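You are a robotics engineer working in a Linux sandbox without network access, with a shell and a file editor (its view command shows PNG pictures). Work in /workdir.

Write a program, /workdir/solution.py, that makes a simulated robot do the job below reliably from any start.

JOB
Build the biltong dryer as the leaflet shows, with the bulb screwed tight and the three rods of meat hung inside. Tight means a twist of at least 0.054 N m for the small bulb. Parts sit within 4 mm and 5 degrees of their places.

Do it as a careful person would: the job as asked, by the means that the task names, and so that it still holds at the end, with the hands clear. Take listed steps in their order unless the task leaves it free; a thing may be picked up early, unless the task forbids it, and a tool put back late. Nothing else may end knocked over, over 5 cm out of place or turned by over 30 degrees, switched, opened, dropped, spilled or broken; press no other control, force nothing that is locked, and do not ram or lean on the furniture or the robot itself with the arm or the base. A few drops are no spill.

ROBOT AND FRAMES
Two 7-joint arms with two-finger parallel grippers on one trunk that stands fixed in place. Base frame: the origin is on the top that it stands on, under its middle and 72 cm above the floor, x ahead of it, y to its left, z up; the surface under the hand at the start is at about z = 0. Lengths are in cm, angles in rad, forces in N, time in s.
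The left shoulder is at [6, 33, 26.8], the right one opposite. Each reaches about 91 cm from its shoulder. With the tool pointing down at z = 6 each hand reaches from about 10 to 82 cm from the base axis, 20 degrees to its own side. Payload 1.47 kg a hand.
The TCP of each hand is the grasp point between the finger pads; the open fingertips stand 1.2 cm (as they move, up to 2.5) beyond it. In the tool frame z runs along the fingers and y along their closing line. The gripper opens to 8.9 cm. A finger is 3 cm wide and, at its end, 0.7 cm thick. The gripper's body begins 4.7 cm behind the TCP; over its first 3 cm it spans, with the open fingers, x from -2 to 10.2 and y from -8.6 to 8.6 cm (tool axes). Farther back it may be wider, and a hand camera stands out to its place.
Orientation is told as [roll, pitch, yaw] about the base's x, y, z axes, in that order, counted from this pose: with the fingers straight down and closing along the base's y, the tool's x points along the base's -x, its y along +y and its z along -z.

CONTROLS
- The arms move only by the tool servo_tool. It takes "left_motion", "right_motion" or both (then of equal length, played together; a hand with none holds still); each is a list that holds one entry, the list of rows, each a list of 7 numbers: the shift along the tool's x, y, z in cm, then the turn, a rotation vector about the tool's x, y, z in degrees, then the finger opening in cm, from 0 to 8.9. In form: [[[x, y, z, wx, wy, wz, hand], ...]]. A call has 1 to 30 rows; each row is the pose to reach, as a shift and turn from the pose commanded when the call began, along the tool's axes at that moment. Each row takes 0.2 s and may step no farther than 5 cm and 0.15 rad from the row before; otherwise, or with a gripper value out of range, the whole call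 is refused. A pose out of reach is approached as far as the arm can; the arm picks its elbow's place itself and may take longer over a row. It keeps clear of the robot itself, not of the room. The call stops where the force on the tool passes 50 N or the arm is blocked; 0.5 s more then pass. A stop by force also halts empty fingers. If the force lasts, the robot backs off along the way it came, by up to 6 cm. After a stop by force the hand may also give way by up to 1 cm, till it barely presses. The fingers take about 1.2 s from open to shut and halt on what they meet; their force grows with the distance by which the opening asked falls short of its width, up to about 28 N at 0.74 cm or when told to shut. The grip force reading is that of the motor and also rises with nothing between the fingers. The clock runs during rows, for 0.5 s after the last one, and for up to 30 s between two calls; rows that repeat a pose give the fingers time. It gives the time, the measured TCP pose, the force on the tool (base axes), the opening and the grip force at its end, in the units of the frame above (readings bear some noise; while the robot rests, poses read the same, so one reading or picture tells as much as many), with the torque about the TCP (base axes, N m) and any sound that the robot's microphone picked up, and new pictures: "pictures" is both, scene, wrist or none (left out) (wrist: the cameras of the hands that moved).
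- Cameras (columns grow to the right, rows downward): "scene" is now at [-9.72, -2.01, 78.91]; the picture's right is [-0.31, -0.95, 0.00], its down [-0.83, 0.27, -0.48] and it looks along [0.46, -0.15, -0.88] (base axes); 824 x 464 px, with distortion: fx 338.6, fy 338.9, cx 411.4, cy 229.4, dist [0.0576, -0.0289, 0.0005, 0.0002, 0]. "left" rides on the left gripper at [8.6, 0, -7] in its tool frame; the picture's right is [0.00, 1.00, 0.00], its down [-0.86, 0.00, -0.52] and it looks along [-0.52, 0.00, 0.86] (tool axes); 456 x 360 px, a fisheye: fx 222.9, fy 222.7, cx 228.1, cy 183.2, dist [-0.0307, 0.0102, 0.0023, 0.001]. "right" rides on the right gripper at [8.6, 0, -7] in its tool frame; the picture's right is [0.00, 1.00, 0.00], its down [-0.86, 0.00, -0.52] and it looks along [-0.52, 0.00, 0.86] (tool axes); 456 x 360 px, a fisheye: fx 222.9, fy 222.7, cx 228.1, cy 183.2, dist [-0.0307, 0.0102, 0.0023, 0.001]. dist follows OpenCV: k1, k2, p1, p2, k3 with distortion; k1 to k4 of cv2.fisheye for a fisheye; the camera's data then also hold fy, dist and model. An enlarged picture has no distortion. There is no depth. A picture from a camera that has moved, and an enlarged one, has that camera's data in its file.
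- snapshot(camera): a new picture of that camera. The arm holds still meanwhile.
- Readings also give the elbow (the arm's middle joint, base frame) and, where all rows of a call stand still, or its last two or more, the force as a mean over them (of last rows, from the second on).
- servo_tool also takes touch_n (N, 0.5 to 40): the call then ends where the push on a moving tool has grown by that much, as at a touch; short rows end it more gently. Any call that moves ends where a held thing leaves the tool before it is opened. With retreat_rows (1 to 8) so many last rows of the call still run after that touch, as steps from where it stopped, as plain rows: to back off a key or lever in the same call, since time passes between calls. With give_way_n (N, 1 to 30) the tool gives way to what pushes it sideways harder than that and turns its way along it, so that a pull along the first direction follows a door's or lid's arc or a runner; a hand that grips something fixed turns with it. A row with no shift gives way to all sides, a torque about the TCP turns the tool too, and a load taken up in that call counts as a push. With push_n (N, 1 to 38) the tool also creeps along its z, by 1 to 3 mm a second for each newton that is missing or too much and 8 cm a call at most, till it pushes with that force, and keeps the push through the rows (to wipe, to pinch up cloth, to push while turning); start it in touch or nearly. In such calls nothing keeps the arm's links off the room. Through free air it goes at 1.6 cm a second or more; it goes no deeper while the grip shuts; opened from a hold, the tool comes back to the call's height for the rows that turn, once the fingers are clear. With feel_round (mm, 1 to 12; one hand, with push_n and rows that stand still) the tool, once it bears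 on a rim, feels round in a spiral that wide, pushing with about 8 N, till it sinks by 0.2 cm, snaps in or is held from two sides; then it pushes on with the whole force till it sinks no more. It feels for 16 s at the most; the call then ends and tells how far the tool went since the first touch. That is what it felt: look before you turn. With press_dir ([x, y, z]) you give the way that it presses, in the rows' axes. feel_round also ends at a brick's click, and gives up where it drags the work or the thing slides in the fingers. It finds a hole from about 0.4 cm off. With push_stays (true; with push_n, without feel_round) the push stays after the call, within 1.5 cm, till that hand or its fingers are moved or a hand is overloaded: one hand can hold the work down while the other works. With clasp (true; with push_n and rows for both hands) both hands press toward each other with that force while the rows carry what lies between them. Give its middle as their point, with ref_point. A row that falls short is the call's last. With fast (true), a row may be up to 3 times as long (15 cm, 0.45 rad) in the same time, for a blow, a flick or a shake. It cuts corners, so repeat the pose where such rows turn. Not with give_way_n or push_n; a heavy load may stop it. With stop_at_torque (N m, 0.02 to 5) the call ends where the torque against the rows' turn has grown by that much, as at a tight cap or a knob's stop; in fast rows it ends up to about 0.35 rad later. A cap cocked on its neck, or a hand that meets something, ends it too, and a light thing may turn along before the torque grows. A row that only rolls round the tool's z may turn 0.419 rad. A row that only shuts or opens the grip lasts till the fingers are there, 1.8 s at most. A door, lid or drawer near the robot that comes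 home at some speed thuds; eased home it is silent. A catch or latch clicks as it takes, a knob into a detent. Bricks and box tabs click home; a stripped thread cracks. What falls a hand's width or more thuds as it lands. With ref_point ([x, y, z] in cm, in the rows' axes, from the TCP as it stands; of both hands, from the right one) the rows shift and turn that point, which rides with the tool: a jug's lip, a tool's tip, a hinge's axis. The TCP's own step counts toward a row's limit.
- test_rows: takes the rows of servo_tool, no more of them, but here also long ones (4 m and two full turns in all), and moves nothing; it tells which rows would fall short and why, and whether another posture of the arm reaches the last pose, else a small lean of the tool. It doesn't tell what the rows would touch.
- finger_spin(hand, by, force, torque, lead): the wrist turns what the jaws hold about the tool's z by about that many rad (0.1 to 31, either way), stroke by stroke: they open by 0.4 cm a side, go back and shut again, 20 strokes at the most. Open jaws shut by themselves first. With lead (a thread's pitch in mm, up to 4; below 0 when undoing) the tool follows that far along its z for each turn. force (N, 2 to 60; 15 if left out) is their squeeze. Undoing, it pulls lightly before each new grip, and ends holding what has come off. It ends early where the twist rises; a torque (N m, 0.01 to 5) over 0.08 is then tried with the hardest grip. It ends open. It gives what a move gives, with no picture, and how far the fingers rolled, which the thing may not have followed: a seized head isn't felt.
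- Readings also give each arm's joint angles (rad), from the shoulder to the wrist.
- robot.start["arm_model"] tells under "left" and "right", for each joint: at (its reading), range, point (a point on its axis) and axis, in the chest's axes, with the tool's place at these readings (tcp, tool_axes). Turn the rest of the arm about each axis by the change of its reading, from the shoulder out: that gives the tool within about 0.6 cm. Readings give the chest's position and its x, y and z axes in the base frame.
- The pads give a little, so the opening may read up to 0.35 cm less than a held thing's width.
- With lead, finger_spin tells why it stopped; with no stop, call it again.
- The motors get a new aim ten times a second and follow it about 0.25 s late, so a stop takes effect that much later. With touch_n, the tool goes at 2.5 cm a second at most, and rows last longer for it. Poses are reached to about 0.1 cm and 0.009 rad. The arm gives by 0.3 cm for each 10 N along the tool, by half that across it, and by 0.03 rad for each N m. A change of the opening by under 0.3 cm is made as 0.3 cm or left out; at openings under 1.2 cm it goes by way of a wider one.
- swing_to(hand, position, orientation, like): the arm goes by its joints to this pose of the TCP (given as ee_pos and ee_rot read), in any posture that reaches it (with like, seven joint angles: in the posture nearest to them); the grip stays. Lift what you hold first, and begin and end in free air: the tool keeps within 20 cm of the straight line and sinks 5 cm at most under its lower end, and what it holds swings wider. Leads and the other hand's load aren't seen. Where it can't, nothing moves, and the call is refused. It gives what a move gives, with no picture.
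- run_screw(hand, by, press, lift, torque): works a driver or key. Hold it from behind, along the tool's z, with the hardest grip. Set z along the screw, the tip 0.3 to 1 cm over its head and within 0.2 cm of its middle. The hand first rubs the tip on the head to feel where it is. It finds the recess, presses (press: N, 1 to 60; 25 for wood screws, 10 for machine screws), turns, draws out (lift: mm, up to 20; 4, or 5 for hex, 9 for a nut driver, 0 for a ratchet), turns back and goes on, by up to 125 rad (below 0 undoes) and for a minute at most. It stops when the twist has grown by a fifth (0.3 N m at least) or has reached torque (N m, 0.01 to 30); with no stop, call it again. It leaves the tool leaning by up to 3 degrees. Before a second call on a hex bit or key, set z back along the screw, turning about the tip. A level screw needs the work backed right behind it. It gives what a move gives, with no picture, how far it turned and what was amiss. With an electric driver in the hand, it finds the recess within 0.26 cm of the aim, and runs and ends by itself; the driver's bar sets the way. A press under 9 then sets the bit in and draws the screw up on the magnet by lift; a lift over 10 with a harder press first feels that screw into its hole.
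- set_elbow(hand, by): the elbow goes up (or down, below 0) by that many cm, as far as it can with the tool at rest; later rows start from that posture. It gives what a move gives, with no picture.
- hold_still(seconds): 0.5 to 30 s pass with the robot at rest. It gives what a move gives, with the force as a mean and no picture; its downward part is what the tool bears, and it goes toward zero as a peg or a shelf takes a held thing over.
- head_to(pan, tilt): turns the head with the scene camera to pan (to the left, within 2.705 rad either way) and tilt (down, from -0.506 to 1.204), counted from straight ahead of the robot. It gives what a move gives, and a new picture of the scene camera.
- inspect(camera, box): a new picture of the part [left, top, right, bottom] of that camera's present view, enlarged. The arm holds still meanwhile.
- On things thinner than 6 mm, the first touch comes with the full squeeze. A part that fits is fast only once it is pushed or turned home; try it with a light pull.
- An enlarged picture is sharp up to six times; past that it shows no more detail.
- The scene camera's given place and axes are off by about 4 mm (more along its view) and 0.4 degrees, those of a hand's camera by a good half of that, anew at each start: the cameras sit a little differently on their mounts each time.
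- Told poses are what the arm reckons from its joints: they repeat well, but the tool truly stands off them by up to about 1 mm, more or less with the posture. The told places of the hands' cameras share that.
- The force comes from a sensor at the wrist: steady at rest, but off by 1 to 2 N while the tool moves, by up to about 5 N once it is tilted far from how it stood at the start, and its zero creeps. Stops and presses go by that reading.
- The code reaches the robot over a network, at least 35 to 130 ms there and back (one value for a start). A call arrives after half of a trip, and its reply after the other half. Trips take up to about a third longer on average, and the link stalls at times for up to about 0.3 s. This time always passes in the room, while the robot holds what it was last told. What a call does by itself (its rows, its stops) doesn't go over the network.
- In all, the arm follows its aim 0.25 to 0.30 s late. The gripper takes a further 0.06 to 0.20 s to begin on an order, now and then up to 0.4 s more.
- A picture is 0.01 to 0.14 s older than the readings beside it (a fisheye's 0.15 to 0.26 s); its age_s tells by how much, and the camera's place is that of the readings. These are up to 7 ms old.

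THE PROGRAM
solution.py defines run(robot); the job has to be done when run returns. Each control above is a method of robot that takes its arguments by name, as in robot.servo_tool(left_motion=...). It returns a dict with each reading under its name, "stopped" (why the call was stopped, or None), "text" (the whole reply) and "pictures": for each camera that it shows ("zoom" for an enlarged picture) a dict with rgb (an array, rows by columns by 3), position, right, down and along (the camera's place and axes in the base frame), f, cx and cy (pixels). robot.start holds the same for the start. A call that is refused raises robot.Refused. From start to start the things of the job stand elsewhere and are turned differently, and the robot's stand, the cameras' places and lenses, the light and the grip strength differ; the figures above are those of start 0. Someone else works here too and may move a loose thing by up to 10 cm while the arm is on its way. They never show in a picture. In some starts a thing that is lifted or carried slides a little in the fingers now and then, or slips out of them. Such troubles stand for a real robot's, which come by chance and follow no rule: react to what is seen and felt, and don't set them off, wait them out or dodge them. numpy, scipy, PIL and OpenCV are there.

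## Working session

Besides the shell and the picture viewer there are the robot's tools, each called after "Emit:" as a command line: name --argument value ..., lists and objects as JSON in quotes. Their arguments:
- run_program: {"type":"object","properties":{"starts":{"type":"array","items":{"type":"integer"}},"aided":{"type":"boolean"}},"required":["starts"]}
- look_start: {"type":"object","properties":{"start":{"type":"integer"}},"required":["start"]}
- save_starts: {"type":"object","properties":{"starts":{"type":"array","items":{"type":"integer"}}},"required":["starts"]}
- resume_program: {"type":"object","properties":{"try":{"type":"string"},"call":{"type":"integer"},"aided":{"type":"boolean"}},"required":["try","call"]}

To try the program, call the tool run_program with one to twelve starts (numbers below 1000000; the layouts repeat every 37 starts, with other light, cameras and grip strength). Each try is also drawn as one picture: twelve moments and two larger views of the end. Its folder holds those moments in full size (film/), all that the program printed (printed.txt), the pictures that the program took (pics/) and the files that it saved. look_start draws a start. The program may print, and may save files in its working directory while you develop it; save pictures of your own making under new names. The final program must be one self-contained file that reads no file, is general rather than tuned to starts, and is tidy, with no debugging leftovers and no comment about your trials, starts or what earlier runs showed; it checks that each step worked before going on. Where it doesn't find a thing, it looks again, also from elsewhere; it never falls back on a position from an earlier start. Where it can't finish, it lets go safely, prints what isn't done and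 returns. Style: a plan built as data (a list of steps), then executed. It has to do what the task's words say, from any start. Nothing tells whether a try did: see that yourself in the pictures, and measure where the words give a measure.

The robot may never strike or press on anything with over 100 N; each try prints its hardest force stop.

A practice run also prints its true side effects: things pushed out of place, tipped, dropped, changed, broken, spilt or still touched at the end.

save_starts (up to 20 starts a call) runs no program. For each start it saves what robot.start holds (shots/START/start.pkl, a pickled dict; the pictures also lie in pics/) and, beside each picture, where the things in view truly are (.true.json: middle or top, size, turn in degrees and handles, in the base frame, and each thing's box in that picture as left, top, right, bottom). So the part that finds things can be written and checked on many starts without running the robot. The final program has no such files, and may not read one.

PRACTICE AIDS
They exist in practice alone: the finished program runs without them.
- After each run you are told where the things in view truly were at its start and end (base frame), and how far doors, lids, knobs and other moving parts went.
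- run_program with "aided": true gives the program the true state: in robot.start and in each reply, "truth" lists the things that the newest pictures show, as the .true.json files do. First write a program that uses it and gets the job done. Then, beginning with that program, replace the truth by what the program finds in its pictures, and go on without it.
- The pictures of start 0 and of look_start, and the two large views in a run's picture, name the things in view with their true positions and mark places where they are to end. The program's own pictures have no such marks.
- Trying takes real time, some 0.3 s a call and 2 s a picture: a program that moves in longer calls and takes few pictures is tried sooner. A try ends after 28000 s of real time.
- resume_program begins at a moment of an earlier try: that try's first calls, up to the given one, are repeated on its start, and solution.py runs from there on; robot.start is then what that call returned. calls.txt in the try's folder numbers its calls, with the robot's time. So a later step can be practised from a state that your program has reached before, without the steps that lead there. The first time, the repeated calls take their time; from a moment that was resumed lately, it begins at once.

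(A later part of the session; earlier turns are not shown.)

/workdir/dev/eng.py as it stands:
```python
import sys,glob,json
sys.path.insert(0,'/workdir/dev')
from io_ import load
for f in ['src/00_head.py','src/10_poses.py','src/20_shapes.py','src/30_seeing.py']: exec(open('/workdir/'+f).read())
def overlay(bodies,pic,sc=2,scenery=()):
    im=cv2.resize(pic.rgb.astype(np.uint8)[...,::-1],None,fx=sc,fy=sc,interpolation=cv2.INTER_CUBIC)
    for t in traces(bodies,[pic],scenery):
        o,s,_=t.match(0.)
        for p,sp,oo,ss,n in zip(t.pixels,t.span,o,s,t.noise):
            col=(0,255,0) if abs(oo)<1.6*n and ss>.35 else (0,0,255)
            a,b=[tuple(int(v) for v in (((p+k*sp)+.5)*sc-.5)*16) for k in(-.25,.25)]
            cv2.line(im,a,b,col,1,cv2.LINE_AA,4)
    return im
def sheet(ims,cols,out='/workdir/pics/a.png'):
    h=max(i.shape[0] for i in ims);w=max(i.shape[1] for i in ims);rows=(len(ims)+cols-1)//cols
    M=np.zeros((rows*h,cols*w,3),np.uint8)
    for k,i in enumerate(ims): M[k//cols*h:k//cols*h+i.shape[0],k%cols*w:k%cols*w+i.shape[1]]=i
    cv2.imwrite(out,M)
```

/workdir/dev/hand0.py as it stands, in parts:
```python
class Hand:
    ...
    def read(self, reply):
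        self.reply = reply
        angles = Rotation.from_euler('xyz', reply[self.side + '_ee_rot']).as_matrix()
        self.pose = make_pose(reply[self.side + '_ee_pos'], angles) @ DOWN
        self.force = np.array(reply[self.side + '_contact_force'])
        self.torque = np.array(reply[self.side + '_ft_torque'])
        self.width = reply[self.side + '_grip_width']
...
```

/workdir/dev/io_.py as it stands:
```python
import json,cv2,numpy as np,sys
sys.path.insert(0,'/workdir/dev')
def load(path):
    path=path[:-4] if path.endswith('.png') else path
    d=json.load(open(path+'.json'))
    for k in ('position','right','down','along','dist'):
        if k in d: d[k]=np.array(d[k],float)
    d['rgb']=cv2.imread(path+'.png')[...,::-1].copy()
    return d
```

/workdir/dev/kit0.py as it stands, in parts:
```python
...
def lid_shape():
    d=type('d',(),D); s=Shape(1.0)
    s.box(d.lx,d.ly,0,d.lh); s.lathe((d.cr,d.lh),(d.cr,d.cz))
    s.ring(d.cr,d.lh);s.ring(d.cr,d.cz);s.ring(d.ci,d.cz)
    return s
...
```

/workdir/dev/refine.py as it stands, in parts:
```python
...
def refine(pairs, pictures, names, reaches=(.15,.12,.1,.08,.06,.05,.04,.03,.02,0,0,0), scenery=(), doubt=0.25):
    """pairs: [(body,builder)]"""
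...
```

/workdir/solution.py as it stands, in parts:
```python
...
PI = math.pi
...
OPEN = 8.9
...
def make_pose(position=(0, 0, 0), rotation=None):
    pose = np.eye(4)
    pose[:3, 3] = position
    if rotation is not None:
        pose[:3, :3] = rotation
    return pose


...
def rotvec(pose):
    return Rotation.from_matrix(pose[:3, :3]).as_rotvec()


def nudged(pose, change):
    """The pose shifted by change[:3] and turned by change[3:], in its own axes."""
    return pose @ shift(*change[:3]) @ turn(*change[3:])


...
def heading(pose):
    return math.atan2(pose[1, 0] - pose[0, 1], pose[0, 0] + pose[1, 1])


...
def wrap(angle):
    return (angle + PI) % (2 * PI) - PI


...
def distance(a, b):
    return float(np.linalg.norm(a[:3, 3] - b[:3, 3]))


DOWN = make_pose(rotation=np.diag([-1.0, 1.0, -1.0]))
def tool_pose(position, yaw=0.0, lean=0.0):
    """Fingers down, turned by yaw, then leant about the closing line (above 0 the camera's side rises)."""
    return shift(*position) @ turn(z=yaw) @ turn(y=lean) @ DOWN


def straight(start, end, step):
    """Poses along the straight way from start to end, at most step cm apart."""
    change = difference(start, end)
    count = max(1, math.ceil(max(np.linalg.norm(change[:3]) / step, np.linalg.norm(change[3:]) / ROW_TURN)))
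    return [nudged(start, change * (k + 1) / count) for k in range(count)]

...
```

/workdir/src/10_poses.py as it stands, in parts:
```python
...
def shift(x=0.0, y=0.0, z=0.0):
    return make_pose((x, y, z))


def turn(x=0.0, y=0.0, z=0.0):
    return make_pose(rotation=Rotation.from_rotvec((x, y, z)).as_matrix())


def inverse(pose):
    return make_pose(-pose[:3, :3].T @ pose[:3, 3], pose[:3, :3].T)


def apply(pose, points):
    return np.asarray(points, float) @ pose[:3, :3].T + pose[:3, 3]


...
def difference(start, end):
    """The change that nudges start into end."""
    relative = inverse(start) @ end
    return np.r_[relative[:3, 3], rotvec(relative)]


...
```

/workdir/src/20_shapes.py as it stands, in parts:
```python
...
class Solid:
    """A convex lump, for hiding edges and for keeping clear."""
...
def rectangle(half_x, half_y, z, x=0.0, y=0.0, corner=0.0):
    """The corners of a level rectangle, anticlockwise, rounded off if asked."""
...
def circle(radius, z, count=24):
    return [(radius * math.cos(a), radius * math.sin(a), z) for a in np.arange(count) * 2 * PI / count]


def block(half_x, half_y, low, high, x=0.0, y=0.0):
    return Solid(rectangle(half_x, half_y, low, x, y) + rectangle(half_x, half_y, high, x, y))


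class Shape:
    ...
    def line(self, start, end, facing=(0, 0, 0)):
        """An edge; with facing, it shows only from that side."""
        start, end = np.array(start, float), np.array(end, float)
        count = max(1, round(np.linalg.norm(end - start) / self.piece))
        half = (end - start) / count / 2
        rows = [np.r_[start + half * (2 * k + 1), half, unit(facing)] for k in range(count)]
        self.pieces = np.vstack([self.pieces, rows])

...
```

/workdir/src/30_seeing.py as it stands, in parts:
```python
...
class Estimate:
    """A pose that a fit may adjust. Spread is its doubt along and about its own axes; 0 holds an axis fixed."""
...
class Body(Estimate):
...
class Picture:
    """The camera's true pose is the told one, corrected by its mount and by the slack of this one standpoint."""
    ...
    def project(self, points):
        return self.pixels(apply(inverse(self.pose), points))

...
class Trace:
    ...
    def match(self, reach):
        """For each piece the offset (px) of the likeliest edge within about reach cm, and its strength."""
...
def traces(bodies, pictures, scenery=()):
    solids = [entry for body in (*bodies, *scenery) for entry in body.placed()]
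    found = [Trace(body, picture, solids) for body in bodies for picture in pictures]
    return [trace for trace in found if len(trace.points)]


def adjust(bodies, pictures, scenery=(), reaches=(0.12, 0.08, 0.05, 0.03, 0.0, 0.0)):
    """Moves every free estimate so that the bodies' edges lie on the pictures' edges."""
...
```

View /workdir/pics/a.png

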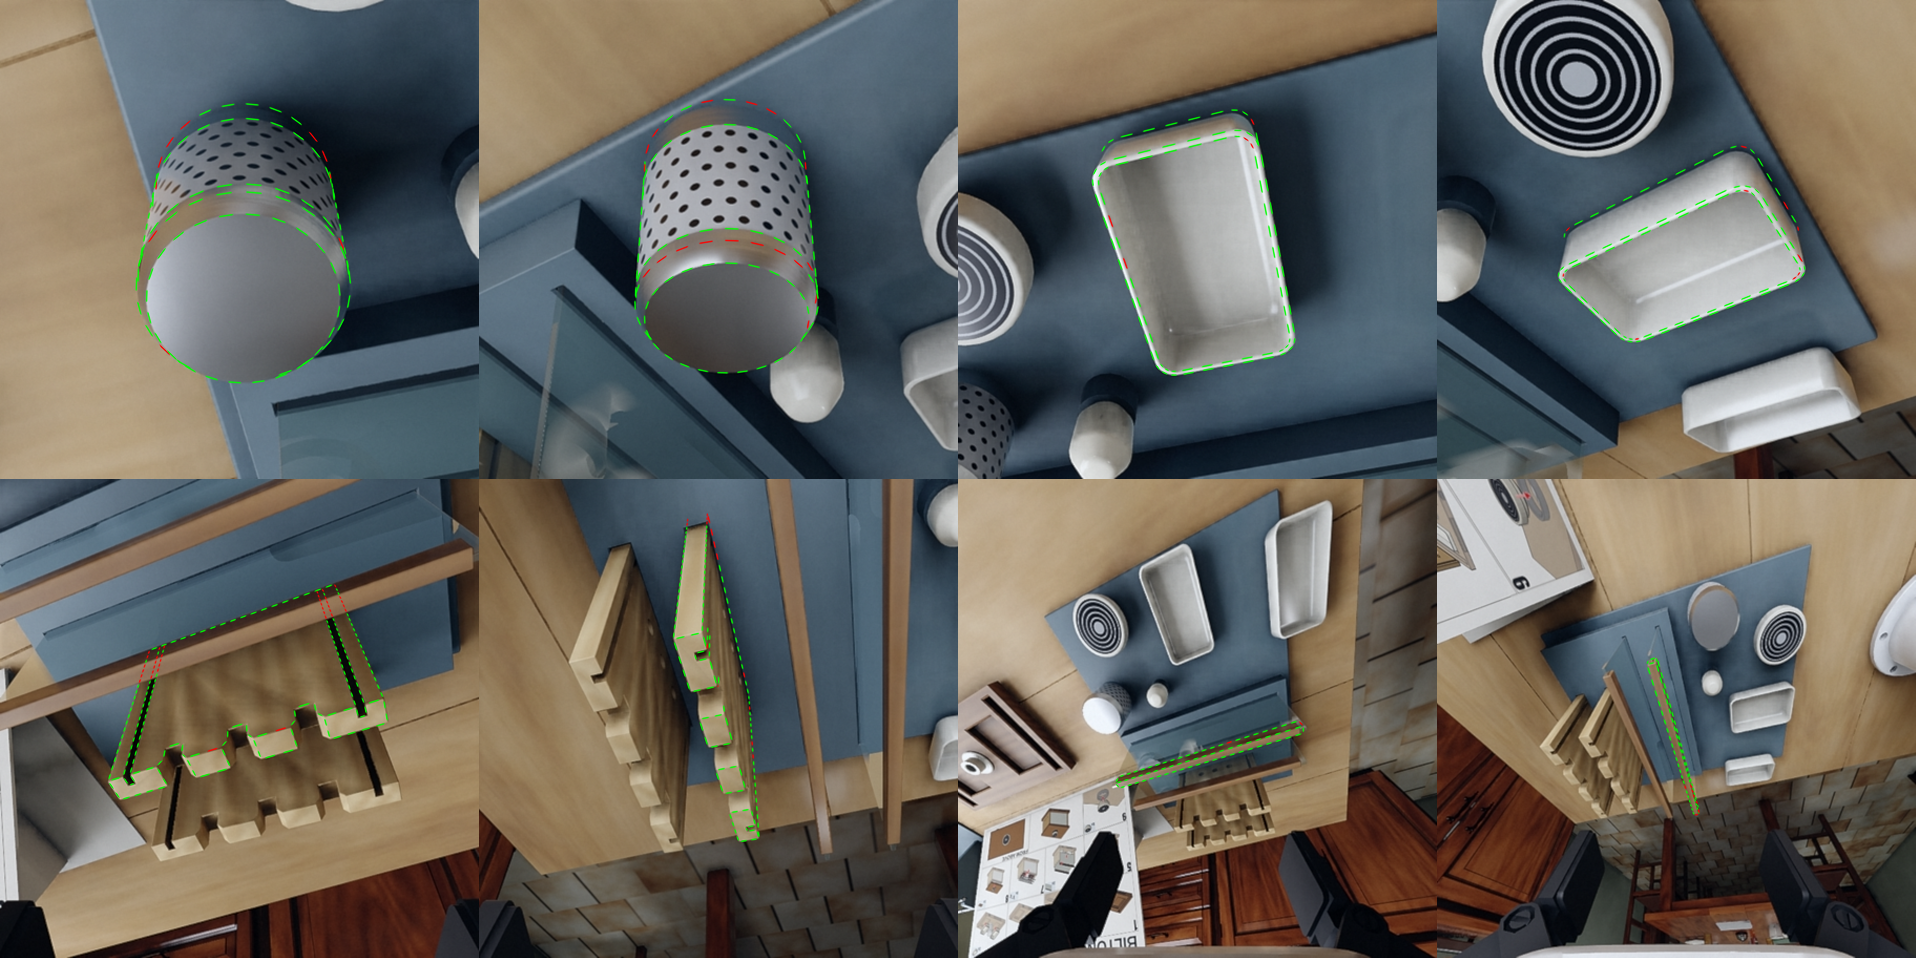

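```bash
cd /workdir && cat > dev/t2.py <<'E'
exec(open('/workdir/dev/eng.py').read()); exec(open('/workdir/dev/kit0.py').read()); exec(open('/workdir/dev/refine.py').read())
R='/workdir/runs/012_start30/pics/'
mount=Estimate(np.eye(4),[.25,.25,.3,.005,.005,.005])
def P(*ns,m=mount):
    sl=Estimate(np.eye(4),[.04,.04,.04,.001,.001,.001])
    return [Picture(load(R+'%03d_zoom'%n),m,sl) for n in ns]
ps=P(145,146)+P(152,153)
b=Body(lid_shape(),shift(29.3,-47.3,.7)@turn(z=math.radians(-61)),[.1,.1,.05,.0001,.0001,.02])
adjust([b],ps,reaches=(.4,.3,.2,.1,.05)); refine([(b,lid_shape)],ps,'lx lh cr ci cz'.split(),reaches=(.2,.15,.1,.08,.05,.04,.03,.02,0,0,0))
print(difference(np.eye(4),mount.pose))
sheet([overlay([b],p,1.35) for p in ps]+[overlay([],p,1.35) for p in P(158)+P(164)],3)
E
python3 dev/t2.py
```

```text
lx=7.415(0.018), lh=1.489(0.047), cr=2.739(0.009), ci=2.328(0.011), cz=3.038(0.048)
  body [ 29.2959 -47.3713   0.7069  -0.       0.      -1.0611] (0.7313131313131314, 495)
[ 0.0397 -0.097   0.0268 -0.0001  0.0026  0.002 ]
```

View /workdir/pics/a.png

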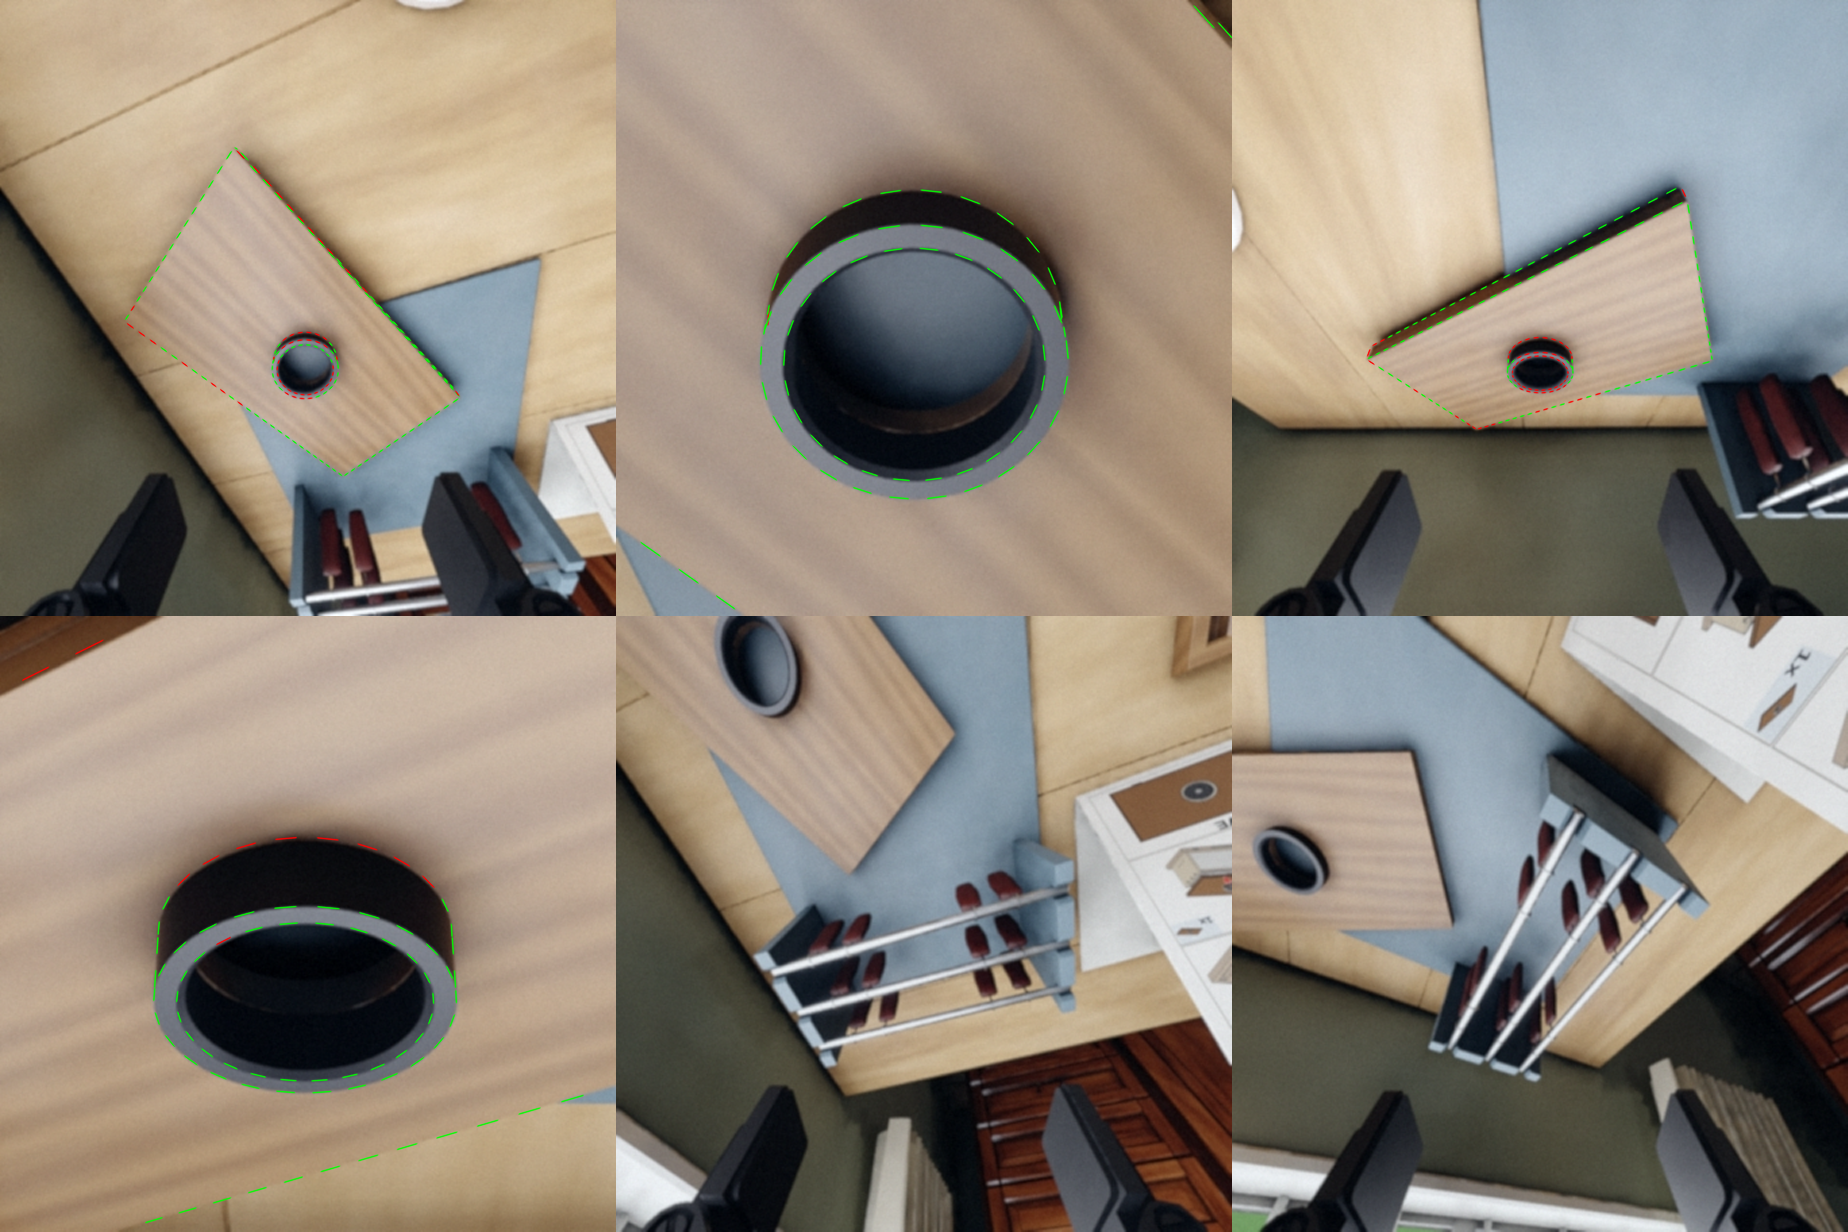

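```bash
cd /workdir && cat > dev/t3.py <<'E'
import json,pickle,numpy as np,math
np.set_printoptions(precision=2,suppress=True,linewidth=170)
rel={}
for s in range(37):
    T={}
    for c in('scene','left','right'):
        for t in json.load(open(f'shots/{s}/pics/000_{c}.true.json'))['things']: T[t['name'],tuple(t['centre'])]=t
    T=list(T.values()); st=pickle.load(open(f'shots/{s}/start.pkl','rb'))
    get=lambda n:sorted([t for t in T if n in t['name']],key=lambda t:t['centre'][0])
    b=get('dryer base')[0]
    for host,kids in(('panel rack',('pane','board','small bulb')),('stand',('rod of',)),('dryer base',('leaflet',))):
        h=get(host)
        if not h: continue
        h=h[0];a=math.radians(h['yaw']+90);R=np.array([[math.cos(a),math.sin(a)],[-math.sin(a),math.cos(a)]])
        for k in kids:
            for i,t in enumerate(get(k)): rel.setdefault((k,i,len(get(k))),[]).append([*(R@(np.array(t['centre'][:2])-h['centre'][:2])),(t['yaw']-h['yaw']+45)%90-45])
    if b['centre'][1]>5 or s<3: print(s,b['centre'],st['right_elbow'],st['right_ee_pos'],st['left_elbow'],st['left_ee_pos'])
for k,v in rel.items(): v=np.array(v);print(k,len(v),v.mean(0),v.std(0),v.min(0),v.max(0))
print(st['arm_model']['left'])
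E
python3 dev/t3.py
```

```text
0 [31.0, -13.5, 2.2] [8.11, -44.82, 54.01] [42.21, -19.1, 28.65] [6.71, 34.0, 56.49] [44.15, 13.69, 28.85]
1 [31.0, -13.5, 2.2] [3.09, -42.7, 54.81] [35.97, -15.48, 31.97] [4.2, 40.49, 55.5] [36.83, 13.28, 34.46]
2 [26.0, -8.5, 2.2] [4.49, -39.5, 55.81] [37.17, -12.2, 34.74] [3.1, 42.7, 54.81] [35.81, 15.84, 35.02]
14 [31.1, 6.5, 2.2] [13.91, -27.31, 54.91] [46.27, 0.39, 32.55] [7.91, 31.21, 56.5] [48.79, 41.32, 26.01]
18 [27.5, 11.4, 2.2] [12.01, -25.9, 55.09] [38.41, 7.63, 30.46] [0.3, 28.18, 55.61] [39.82, 43.97, 34.2]
36 [31.1, 6.5, 2.2] [13.71, -27.81, 55.1] [46.27, -0.54, 34.25] [-1.2, 26.01, 54.79] [34.66, 48.16, 36.06]
('pane', 0, 3) 36 [0. 0. 0.] [0. 0. 0.] [0. 0. 0.] [0. 0. 0.]
('pane', 1, 3) 36 [ 1. -0.  0.] [0.   0.01 0.  ] [ 1.   -0.05  0.  ] [1.   0.02 0.  ]
('pane', 2, 3) 36 [ 5.2  -0.01  0.  ] [0.   0.03 0.  ] [ 5.2 -0.1  0. ] [5.22 0.07 0.  ]
('board', 0, 2) 36 [ 9.6  -0.01  0.  ] [0.   0.04 0.  ] [ 9.6  -0.14  0.  ] [9.63 0.1  0.  ]
('board', 1, 2) 36 [14.2 -0.   0. ] [0.02 0.04 0.  ] [14.11 -0.1   0.  ] [14.21  0.14  0.  ]
('small bulb', 0, 1) 36 [-4.4 -4.   0. ] [0.03 0.03 0.  ] [-4.5 -4.1  0. ] [-4.29 -3.9   0.  ]
('leaflet', 0, 1) 37 [23.   -0.22  0.16] [0.87 0.53 1.98] [21.6 -1.5 -8. ] [24.9  1.2  3. ]
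('rod of', 0, 3) 1 [5. 0. 0.] [0. 0. 0.] [5. 0. 0.] [5. 0. 0.]
('rod of', 1, 3) 1 [9.2 0.  0. ] [0. 0. 0.] [9.2 0.  0. ] [9.2 0.  0. ]
('rod of', 2, 3) 1 [13.4  0.   0. ] [0. 0. 0.] [13.4  0.   0. ] [13.4  0.   0. ]
{'at': [-0.69377, -0.52046, 0.1501, 2.1382, 0.07435, 1.51879, 2.57436], 'range': [[-3.05433, 3.05433], [-2.02458, 2.05949], [-3.05433, 3.05433], [-0.05236, 3.15905], [-3.05433, 3.05433], [-1.65806, 3.10669], [-3.05433, 3.05433]], 'point': [[6.0, 33.0, 0.0], [6.0, 33.0, 0.0], [-5.2, 23.68, 25.42], [-1.24, 25.96, 28.01], [28.26, 44.06, 33.96], [28.26, 44.06, 33.96], [34.67, 48.15, 24.26]], 'axis': [[0.0, 0.0, -1.0], [-0.6394, 0.7689, 0.0], [0.3824, 0.318, -0.8676], [-0.5325, 0.8432, 0.0744], [-0.8423, -0.5365, 0.0516], [-0.5372, 0.8434, 0.0001], [-0.0002, -0.0003, 1.0]], 'slides': [False, False, False, False, False, False, False], 'tcp': [34.67, 48.15, 9.28], 'tool_axes': [[-1.0, 0.0001, -0.0002], [0.0001, 1.0, 0.0003], [0.0002, 0.0003, -1.0]]}
```

```bash
cd /workdir && python3 - <<'E'
import cv2,pickle,numpy as np
ims=[]
for s in (18,14,5,2):
    st=pickle.load(open(f'shots/{s}/start.pkl','rb')); ims.append(np.asarray(st['pictures']['scene']['rgb'])[...,::-1])
cv2.imwrite('pics/a.png',np.vstack([np.hstack(ims[:2]),np.hstack(ims[2:])]))
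E
awk '{print}' tab.txt | head -40
```

```text
biltong dryer leaflet
   0 [53.3, -14.1, 13.3] [42.0, 19.3, 26.5] -89.0 0 [0.0, 26.5] 
   1 [55.7, -14.8, 13.3] [42.0, 19.3, 26.5] -87.0 0 [0.0, 26.5] 
   2 [48.5, -8.5, 13.3] [42.0, 19.3, 26.5] -90.0 0 [0.0, 26.5] 
   3 [54.0, -15.0, 13.3] [42.0, 19.3, 26.5] -87.0 0 [0.0, 26.5] 
   4 [54.5, -14.7, 13.3] [42.0, 19.3, 26.5] -90.0 0 [0.0, 26.5] 
   5 [53.5, -8.5, 13.3] [42.0, 19.3, 26.5] -90.0 0 [0.0, 26.5] 
   6 [47.6, -18.5, 13.3] [42.0, 19.3, 26.5] -90.0 0 [0.0, 26.5] 
   7 [47.8, -13.7, 13.3] [42.0, 19.3, 26.5] -91.0 0 [0.0, 26.5] 
   8 [52.9, -13.0, 13.3] [42.0, 19.3, 26.5] -88.0 0 [0.0, 26.5] 
   9 [56.0, 1.3, 13.3] [42.0, 19.3, 26.5] -87.0 0 [0.0, 26.5] 
   10 [53.5, -13.5, 13.3] [42.0, 19.3, 26.5] -90.0 0 [0.0, 26.5] 
   11 [53.5, -13.5, 13.3] [42.0, 19.3, 26.5] -90.0 0 [0.0, 26.5] 
   12 [49.9, -8.4, 13.3] [42.0, 19.3, 26.5] -89.0 0 [0.0, 26.5] 
   13 [55.9, -12.3, 13.3] [42.0, 19.3, 26.5] -88.0 0 [0.0, 26.5] 
   14 [53.5, 6.5, 13.3] [42.0, 19.3, 26.5] -90.0 0 [0.0, 26.5] 
   15 [54.9, -4.3, 13.3] [42.0, 19.3, 26.5] -90.0 0 [0.0, 26.5] 
   16 [55.4, -9.4, 13.3] [42.0, 19.3, 26.5] -91.0 0 [0.0, 26.5] 
   17 [48.5, 1.5, 13.3] [42.0, 19.3, 26.5] -90.0 0 [0.0, 26.5] 
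   18 [51.4, 10.4, 13.3] [42.0, 19.3, 26.5] -98.0 0 [0.0, 26.5] 
   19 [54.1, -13.3, 13.3] [42.0, 19.3, 26.5] -91.0 0 [0.0, 26.5] 
   20 [53.8, -3.4, 13.3] [42.0, 19.3, 26.5] -90.0 0 [0.0, 26.5] 
   21 [54.4, -14.4, 13.3] [42.0, 19.3, 26.5] -91.0 0 [0.0, 26.5] 
   22 [53.5, -13.5, 13.3] [42.0, 19.3, 26.5] -90.0 0 [0.0, 26.5] 
   23 [53.6, -3.8, 13.3] [42.0, 19.3, 26.5] -88.0 0 [0.0, 26.5] 
   24 [54.6, -3.7, 13.3] [42.0, 19.3, 26.5] -90.0 0 [0.0, 26.5] 
   25 [53.5, -3.5, 13.3] [42.0, 19.3, 26.5] -90.0 0 [0.0, 26.5] 
   26 [48.2, -8.6, 13.3] [42.0, 19.3, 26.5] -90.0 0 [0.0, 26.5] 
   27 [54.8, -3.0, 13.3] [42.0, 19.3, 26.5] -89.0 0 [0.0, 26.5] 
   28 [54.9, -14.3, 13.3] [42.0, 19.3, 26.5] -95.0 0 [0.0, 26.5] 
   29 [53.1, -13.7, 13.3] [42.0, 19.3, 26.5] -89.0 0 [0.0, 26.5] 
   30 [53.9, -3.4, 13.3] [42.0, 19.3, 26.5] -89.0 0 [0.0, 26.5] 
   31 [53.5, -13.5, 13.3] [42.0, 19.3, 26.5] -90.0 0 [0.0, 26.5] 
   32 [53.5, -13.5, 13.3] [42.0, 19.3, 26.5] -90.0 0 [0.0, 26.5] 
   33 [48.5, -8.5, 13.3] [42.0, 19.3, 26.5] -90.0 0 [0.0, 26.5] 
   34 [53.5, -8.5, 13.3] [42.0, 19.3, 26.5] -90.0 0 [0.0, 26.5] 
   35 [50.2, -19.0, 13.3] [42.0, 19.3, 26.5] -87.0 0 [0.0, 26.5] 
   36 [53.5, 6.5, 13.3] [42.0, 19.3, 26.5] -90.0 0 [0.0, 26.5] 
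bulb guard
   0 [14.9, 19.5, 3.3] [5.1, 5.1, 6.6] 173.0 0 [0.0, 6.6] 
```

View /workdir/pics/a.png

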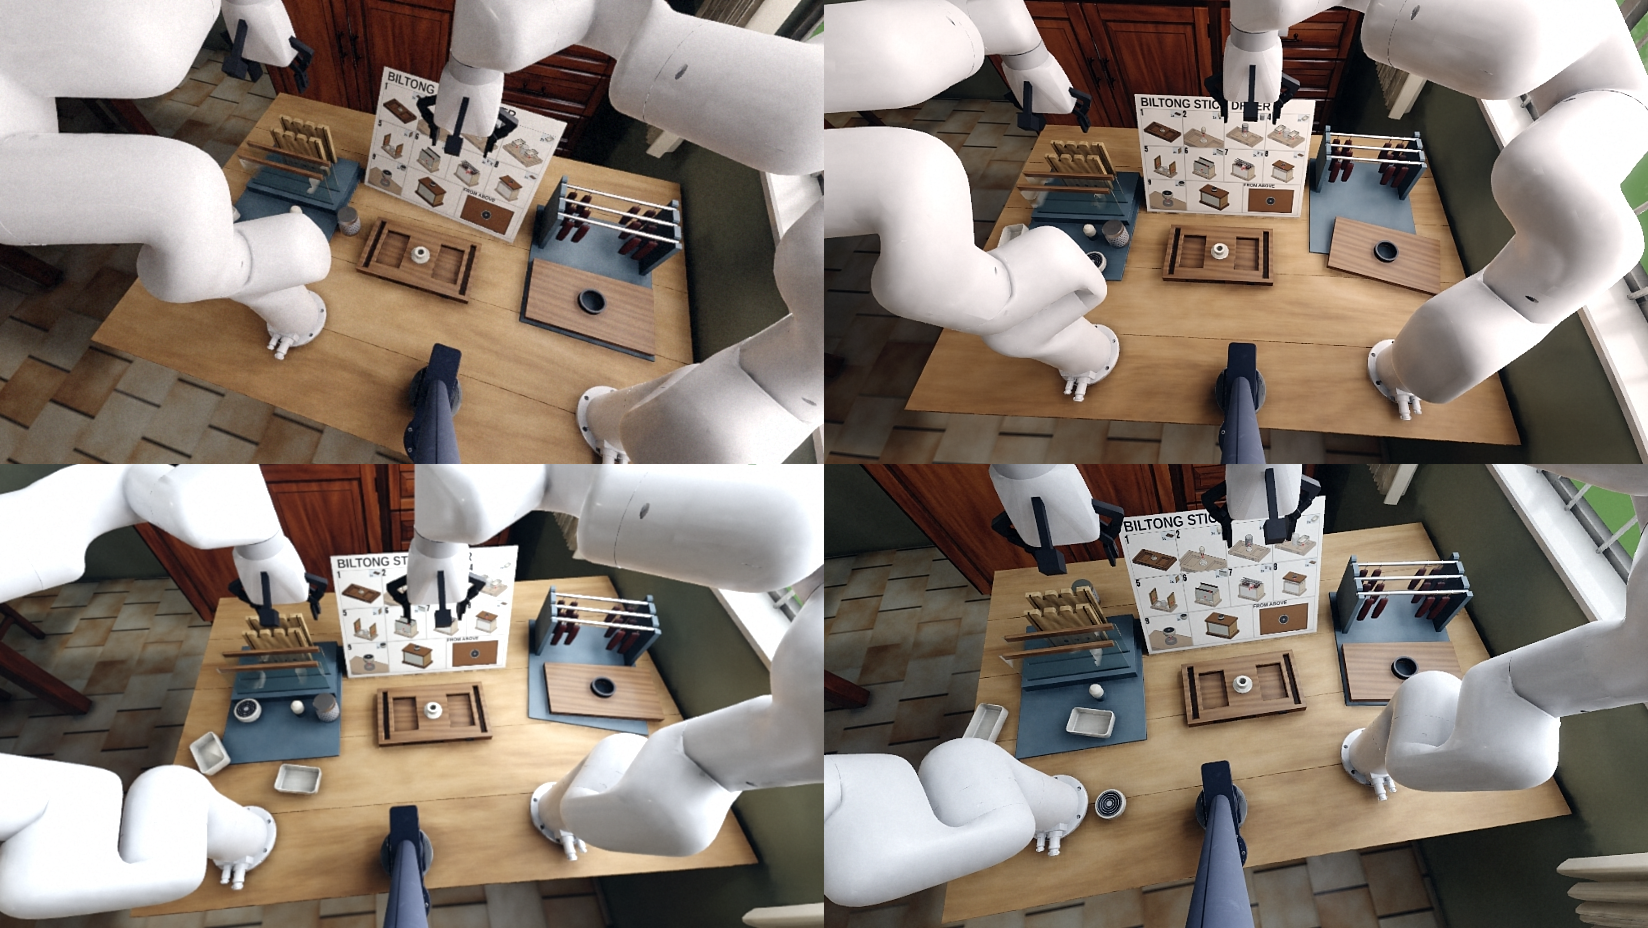

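```bash
cd /workdir && cat > src/25_gripper.py <<'E'

def prism(half_x, outline):
    """A solid from an outline in y and z."""
    return Solid([(x, y, z) for x in (-half_x, half_x) for y, z in outline])


def finger_reach(opening):
    """How far the fingertips stand beyond the TCP."""
    return math.sqrt(5.5 ** 2 - (opening / 2 - 0.9) ** 2) - 3.0


@functools.cache
def gripper_solids(opening):
    """The two pads, then the rest of the hand, in the tool's axes."""
    pad, tip = opening / 2, finger_reach(opening)
    solids = [prism(1.55, [(side * (pad + y), tip + z) for y, z in ((0, 0), (0.7, 0), (0.8, -3.8), (0, -3.8))])
              for side in (-1, 1)]
    for side in (-1, 1):
        rib = ((0.7, -0.6), (1.2, -1.3), (1.8, -3.7), (3.3, -5.8), (0.7, -5.8))
        elbow = ((pad + 0.5, tip - 4.2), (pad + 3.3, tip - 5.8), (pad + 4.1, tip - 7.6), (4.0, -10.0), (1.5, -7.6))
        solids += [prism(0.8, [(side * (pad + y), tip + z) for y, z in rib]), prism(1.5, [(side * y, z) for y, z in elbow])]
    solids.append(Solid(rectangle(2.2, 3.5, -4.7) + rectangle(2.6, 5.5, -8) + rectangle(3.8, 5.5, -15, corner=2)))
    solids.append(block(1.15, 1.5, -11.9, -8.1, x=-4.55))
    solids.append(block(1.6, 1.6, -9.6, -5.6, x=9.0))
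    solids.append(block(3.5, 1.6, -13, -9, x=6.5))
    solids.append(Solid(circle(5, -15, 12) + circle(5.5, -28, 12)))
    return solids
E
cat > dev/eng.py <<'E'
import sys,glob,json
sys.path.insert(0,'/workdir/dev')
from io_ import load
for f in sorted(glob.glob('/workdir/src/*.py')): exec(compile(open(f).read(),f,'exec'))
np.set_printoptions(precision=3,suppress=True,linewidth=160)
def overlay(bodies,pic,sc=2,scenery=()):
    im=cv2.resize(pic.rgb.astype(np.uint8)[...,::-1],None,fx=sc,fy=sc,interpolation=cv2.INTER_CUBIC)
    for t in traces(bodies,[pic],scenery):
        o,s,_=t.match(0.)
        for p,sp,oo,ss,n in zip(t.pixels,t.span,o,s,t.noise):
            col=(0,255,0) if abs(oo)<1.6*n and ss>.35 else (0,0,255)
            a,b=[tuple(int(v) for v in (((p+k*sp)+.5)*sc-.5)*16) for k in(-.25,.25)]
            cv2.line(im,a,b,col,1,cv2.LINE_AA,4)
    return im
def outline(im,pic,placed,sc,col=(0,255,255)):
    for pose,s in placed:
        P=apply(pose,s.facets.reshape(-1,3))
        if (apply(inverse(pic.pose),P)[:,2]<.5).any(): continue
        px=((pic.project(P)+.5)*sc-.5)
        cv2.polylines(im,[cv2.convexHull(np.clip(px,-5000,5000).astype(np.int32))],True,col,1,cv2.LINE_AA)
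    return im
def sheet(ims,cols,out='/workdir/pics/a.png'):
    h=max(i.shape[0] for i in ims);w=max(i.shape[1] for i in ims);rows=(len(ims)+cols-1)//cols
    M=np.zeros((rows*h,cols*w,3),np.uint8)
    for k,i in enumerate(ims): M[k//cols*h:k//cols*h+i.shape[0],k%cols*w:k%cols*w+i.shape[1]]=i
    cv2.imwrite(out,M)
E
ls runs/010_start30/pics/*.png runs/011_start30/pics/*.png runs/009_start34/pics/*.png| sed 's/.*runs.//;s/_start..\/pics//' | tr '\n' ' '; head -40 runs/011_start30/printed.txt | cut -c1-170; ls runs/011_start30; head -20 runs/011_start30/calls.txt | cut -c1-200
```

```text
009/000_left.png 009/000_right.png 009/000_scene.png 009/026_zoom.png 009/027_zoom.png 009/028_zoom.png 009/051_zoom.png 009/053_zoom.png 009/055_zoom.png 009/057_zoom.png 009/082_zoom.png 009/084_zoom.png 009/086_zoom.png 009/088_zoom.png 009/113_zoom.png 009/114_zoom.png 009/126_zoom.png 010/000_left.png 010/000_right.png 010/000_scene.png 010/026_zoom.png 010/028_zoom.png 010/056_zoom.png 010/081_zoom.png 010/082_zoom.png 010/084_zoom.png 010/111_zoom.png 010/112_zoom.png 010/113_zoom.png 010/114_zoom.png 010/153_zoom.png 010/154_zoom.png 010/155_zoom.png 010/179_zoom.png 010/181_zoom.png 011/000_left.png 011/000_right.png 011/000_scene.png 011/027_zoom.png 011/057_zoom.png 011/058_zoom.png 011/059_zoom.png 011/060_zoom.png 011/088_zoom.png 011/089_zoom.png 011/090_zoom.png 011/091_zoom.png 011/096_zoom.png 011/097_zoom.png 011/140_zoom.png 011/141_zoom.png 011/142_zoom.png guard 26.6 [32.36, 23.99, 7.57] [0.0, 0.003, -0.3] F [-0.1, 0.1, 0.1] T [-0.03, -0.01, 0.0] w 6.99 0.0  
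grip 28.5 [32.37, 23.99, 7.58] [0.0, 0.002, -0.3] F [0.1, 0.1, 0.2] T [-0.03, 0.02, 0.0] w 5.03 27.5  
lift 30.2 [32.35, 24.02, 19.64] [0.0, 0.003, -0.3] F [-0.3, 0.2, -0.5] T [-0.03, -0.03, -0.02] w 5.03 27.2  
back 47.0 [32.43, 23.93, 7.59] [0.003, -0.002, -0.305] F [0.0, 0.3, 0.3] T [-0.04, 0.02, -0.01] w 5.03 27.4 stopped in row 7 (left hand): the force on th 
board 67.7 [47.9, 33.91, 15.47] [0.0, 0.003, -1.646] F [0.0, 0.2, -0.1] T [-0.04, 0.0, -0.02] w 2.96 0.0  
grip 69.1 [47.93, 33.92, 15.58] [0.0, 0.003, -1.644] F [-0.4, -0.1, 0.1] T [-0.06, 0.04, -0.04] w 1.18 27.8  
lift 71.5 [47.83, 33.89, 32.58] [0.0, 0.003, -1.646] F [0.0, 0.1, -1.4] T [-0.03, 0.0, 0.0] w 1.18 28.5  
back 98.2 [47.93, 33.86, 17.9] [0.0, 0.004, -1.643] F [-0.2, 0.1, -1.0] T [0.01, 0.05, 0.01] w 1.18 28.0 stopped in row 8 (left hand): the force on th 
pane 109.5 [39.31, 34.5, 14.46] [0.0, -0.005, -1.641] F [0.0, 0.1, 0.0] T [-0.03, 0.0, -0.01] w 2.96 0.2  
grip 110.8 [39.31, 34.5, 14.57] [0.0, -0.005, -1.641] F [0.0, 0.3, 0.1] T [-0.05, 0.02, 0.02] w 0.81 27.9  
lift 113.2 [39.27, 34.45, 31.52] [0.0, -0.005, -1.643] F [0.0, 0.2, -1.6] T [-0.03, 0.0, -0.02] w 0.81 28.1  
back 142.0 [39.36, 34.49, 16.99] [0.003, 0.0, -1.642] F [-0.1, 0.3, -1.1] T [-0.05, 0.0, -0.02] w 0.81 28.3 stopped in row 7 (left hand): the force on th 
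lid 180.8 [29.36, -47.3, 4.9] [0.003, -0.004, -2.634] F [0.0, 0.5, 0.3] T [-0.09, 0.0, 0.0] w 6.99 0.0  
grip 182.5 [29.35, -47.29, 4.91] [0.005, -0.004, -2.634] F [-0.1, 0.2, 0.3] T [-0.17, -0.08, 0.0] w 5.51 27.5  
lift 184.7 [29.29, -47.28, 18.94] [0.005, -0.004, -2.634] F [0.2, 0.2, -2.4] T [-0.04, 0.02, 0.0] w 5.51 27.5  
tilt 192.2 [26.98, -11.94, 21.01] [-0.794, -0.002, -3.138] F [0.0, 0.1, -2.6] T [-0.09, -0.01, 0.0] w 5.51 28.4  
back 203.9 [29.33, -47.3, 4.91] [0.003, -0.002, -2.634] F [0.2, 0.6, -2.3] T [-0.09, 0.02, 0.01] w 5.51 27.7 stopped in row 8 (right hand): the force on t 
calls.txt
film
film.png
pics
printed.txt
solution.py
1 1.2 s servo_tool
2 5.9 s servo_tool
3 10.5 s servo_tool
4 11.3 s servo_tool
5 12.0 s servo_tool
6 14.8 s servo_tool
7 16.5 s servo_tool
8 17.3 s servo_tool
9 18.3 s servo_tool
10 19.8 s servo_tool
11 21.7 s servo_tool
12 22.5 s servo_tool
13 23.6 s servo_tool
14 26.6 s servo_tool
15 28.5 s servo_tool
16 30.2 s servo_tool
17 32.6 s servo_tool
18 34.1 s servo_tool
19 34.9 s servo_tool
20 36.8 s servo_tool
```

```bash
cd /workdir && cat > src/40_hand.py <<'E'

# ---------------------------------------------------------------- cameras and arms

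class Camera:
    def __init__(self, robot, name, doubt):
        self.robot, self.name = robot, name
        self.mount = Estimate(np.eye(4), doubt)
        self.lens = Picture(robot.start['pictures'][name], self.mount)
        self.told = self.lens.told

    def box_round(self, points):
        """The box of the present view that holds the points."""
        rows, columns = self.lens.rgb.shape[:2]
        size = np.array([columns, rows])
        pixels = np.clip(self.lens.pixels(apply(inverse(self.told @ self.mount.pose), points)), 0, size)
        half = np.maximum(np.ptp(pixels, axis=0) / 2, size / 12)
        middle = np.clip((pixels.min(axis=0) + pixels.max(axis=0)) / 2, half, size - half)
        return [int(value) for value in (*(middle - half), *(middle + half))]

    def take(self, points=None, screens=(), slack=None):
        """A picture of the whole view, or one enlarged round the points."""
        if points is None:
            data = self.robot.snapshot(camera=self.name)['pictures'][self.name]
        else:
            data = self.robot.inspect(camera=self.name, box=self.box_round(points))['pictures']['zoom']
        return Picture(data, self.mount, slack, screens)


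class Hand:
    """One arm with its gripper. Its aim is the pose last commanded, its pose the one measured."""

    def __init__(self, robot, side):
        self.robot, self.side = robot, side
        self.outward = 1 if side == 'left' else -1
        self.shoulder = np.array([6.0, 33.0 * self.outward])
        self.camera = Camera(robot, side, (0.25, 0.25, 0.3, 0.005, 0.005, 0.005))
        self.camera_place = inverse(self.told_pose(robot.start)) @ self.camera.told
        self.opening = OPEN
        self.read(robot.start)
        self.aim = self.pose

    def told_pose(self, reply):
        rotation = Rotation.from_euler('xyz', reply[self.side + '_ee_rot']).as_matrix()
        return make_pose(reply[self.side + '_ee_pos'], rotation) @ DOWN

    def read(self, reply):
        self.reply = reply
        self.pose = self.told_pose(reply)
        self.camera.told = self.pose @ self.camera_place
        self.force = np.array(reply[self.side + '_contact_force'])
        self.torque = np.array(reply[self.side + '_ft_torque'])
        self.width = reply[self.side + '_grip_width']
        self.joints = reply[self.side + '_joint angles']

    def placed(self):
        return [(self.pose, solid) for solid in gripper_solids(round(float(np.clip(self.width, 0, OPEN)), 1))]

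    def motion(self, poses):
        changes = [difference(self.aim, pose) for pose in poses]
        rows = [[*map(float, change[:3]), *map(float, np.degrees(change[3:])), float(self.opening)] for change in changes]
        return {self.side + '_motion': [rows]}

    def follow(self, poses, **options):
        """Moves through the poses; returns whether nothing stopped the hand."""
        for first in range(0, len(poses), 21):
            batch = poses[first:first + 21]
            self.read(self.robot.servo_tool(**self.motion(batch), **options))
            error = difference(batch[-1], self.pose)
            stopped = self.reply['stopped'] or any('out of reach' in key for key in self.reply)
            strayed = np.linalg.norm(error[:3]) > 0.15 or np.linalg.norm(error[3:]) > 0.01
            self.aim = self.pose if stopped or strayed else nudged(batch[-1], 0.3 * error)
            if stopped:
                return False
        return True

    def line(self, goal, step=3.0, **options):
        return self.follow(straight(self.aim, goal, step), **options)

    def grip(self, opening):
        self.opening = opening
        self.follow([self.aim])

    def polar(self, pose):
        """Bearing and radius from the shoulder, height, the wrist's roll and the two leans."""
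        x, y = pose[:2, 3] - self.shoulder
        bearing, yaw = math.atan2(y, x), heading(pose @ inverse(DOWN))
        leans = rotvec(turn(z=-yaw) @ pose @ inverse(DOWN))[:2]
        return np.array([bearing, math.hypot(x, y), pose[2, 3], (yaw - bearing) % (2 * PI), *leans])

    def sweep(self, start, goal):
        """Poses round the shoulder from start to goal that never roll the wrist through its stop."""
        first, last = self.polar(start), self.polar(goal)
        if distance(start, shift(0, 0, start[2, 3] - self.aim[2, 3]) @ self.aim) < 1:
            roll = PI + self.outward * self.joints[6]
            first[3] = roll + wrap(first[3] - roll)
        span = last - first
        count = max(1, math.ceil(max(math.hypot(span[0] * max(first[1], last[1]), span[1], span[2]) / 4.0,
                                     math.hypot(span[0] + span[3], span[4], span[5]) / 0.13)))
        poses = []
        for bearing, radius, z, roll, lean_x, lean_y in first + np.outer(np.arange(1, count + 1) / count, span):
            place = self.shoulder + radius * np.array([math.cos(bearing), math.sin(bearing)])
            poses.append(shift(*place, z) @ turn(z=bearing + roll) @ turn(lean_x, lean_y) @ DOWN)
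        return poses

    def way(self, start, goal, height):
        """Straight up to at least the height, round the shoulder, and straight down."""
        above_start, above_goal = (shift(z=max(0.0, height - pose[2, 3])) @ pose for pose in (start, goal))
        rise = straight(start, above_start, 4.0) + [above_start] if start[2, 3] < height else []
        fall = [above_goal] + straight(above_goal, goal, 4.0) if goal[2, 3] < height else []
        return rise + self.sweep(above_start, above_goal) + fall

    def reaches(self, poses):
        picks = np.unique(np.linspace(0, len(poses) - 1, 30).round().astype(int))
        return 'every row is in reach' in self.robot.test_rows(**self.motion([poses[k] for k in picks]))['text']


def viewing_pose(target, bearing, elevation, reach):
    """The tool's pose that puts its camera on that bearing and elevation from the target, clear of the fingers."""
    eye = np.add(target, reach * np.array([math.cos(bearing) * math.cos(elevation),
                                           math.sin(bearing) * math.cos(elevation), math.sin(elevation)]))
    return shift(*eye) @ tool_pose((0, 0, 0), bearing + PI, elevation - 1.25) @ shift(-8.6, 0, 7)
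E
cat > dev/spy.py <<'E'


import pickle as _pickle
_LOG = []
_take = Camera.take
def _spy_take(self, points=None, screens=(), slack=None):
    p = _take(self, points, screens, slack)
    _LOG.append(dict(camera=self.name, data={k: v for k, v in p.data.items()}, tag=_TAG[0], mount=self.mount.pose.copy(),
                     hands={h.side: (h.pose.copy(), h.width) for h in _HANDS}))
    with open('shot_%03d.pkl' % len(_LOG), 'wb') as f: _pickle.dump(_LOG[-1], f)
    p.number = len(_LOG)
    return p
Camera.take = _spy_take
_HANDS = []; _TAG = ['']
_init = Hand.__init__
def _spy_init(self, *a):
    _init(self, *a); _HANDS[:] = [h for h in _HANDS if h.side != self.side] + [self]
Hand.__init__ = _spy_init
np.set_printoptions(precision=3, suppress=True, linewidth=200)
def say(h, tag=''):
    r = h.reply; s = h.side
    print(tag, r['time_s'], r[s + '_ee_pos'], r[s + '_ee_rot'], 'F', r[s + '_contact_force'], 'T', r[s + '_ft_torque'], 'w', h.width, 'elb', r[s + '_elbow'], 'j7', h.joints[6], (r['stopped'] or '')[:60],
          [k for k in r if 'reach' in k] or '')
E
cat > dev/y.sh <<'E'
#!/bin/bash
# experiment build: y.sh < body
cd /workdir; cat src/*.py dev/spy.py - > solution.py; python3 -m py_compile solution.py
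E
chmod +x dev/y.sh; dev/y.sh <<'E'
def run(robot):
    L,R=Hand(robot,'left'),Hand(robot,'right'); scene=Camera(robot,'scene',(.4,.4,.6,.007,.007,.007))
    b=np.array([t for t in robot.start['truth'] if t['name']=='dryer base'][0]['centre'])*[1,1,0]
    corners=lambda c,hx,hy,z:np.array(rectangle(hx,hy,0)+rectangle(hx,hy,z))+c
    def go(h,g,tag):
        w=h.way(h.aim,g,31); ok=h.reaches(w)
        if ok: h.follow(w); say(h,tag)
        else: print(tag,'UNREACHABLE')
        _TAG[0]=tag
        return ok
    park=lambda h:viewing_pose(b+[0,0,8],1.1*h.outward,.6,54)
    go(L,park(L),'park');go(R,park(R),'park')
    scene.take(corners(b,9,15,5)); scene.take(corners(b+[8,36,0],28,28,15)); scene.take(corners(b+[5,-37,0],25,22,15)); scene.take(corners(b+[22,0,0],12,24,27))
    for h in (L,R):
        o=h.outward
        for k,(bear,el,d) in enumerate([(1.3*o,1.0,32),(PI,1.3,32),(-1.3*o,1.1,32)]):
            if go(h,viewing_pose(b+[0,0,2],bear,el,d),'calib%d'%k): h.camera.take(corners(b,8,14,3))
        for k,(dx,dy,bear,el) in enumerate([(2,26,-o*PI/2,1.15),(2,42,o*PI/2,1.25),(22,36,0,1.2)] if o>0 else [(2,32,-o*PI/2,1.1),(16,36,0,1.25)]):
            if go(h,viewing_pose(b+[dx,dy*o,0],bear,el,41),'survey%d'%k): h.camera.take()
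        go(h,park(h),'park'); h.camera.take(corners(b,8,14,3))
    if abs(b[1]+3.5)<.2:
        for yaw,op in((0,8.9),(0,5.6),(0,1.0),(PI/2,1.0)):
            go(L,tool_pose(b+[0,0,20],yaw+.45),'grip'); L.grip(op); R.camera.take(corners(b+[0,0,16],11,11,26))
E
```

```text
(no output)
```

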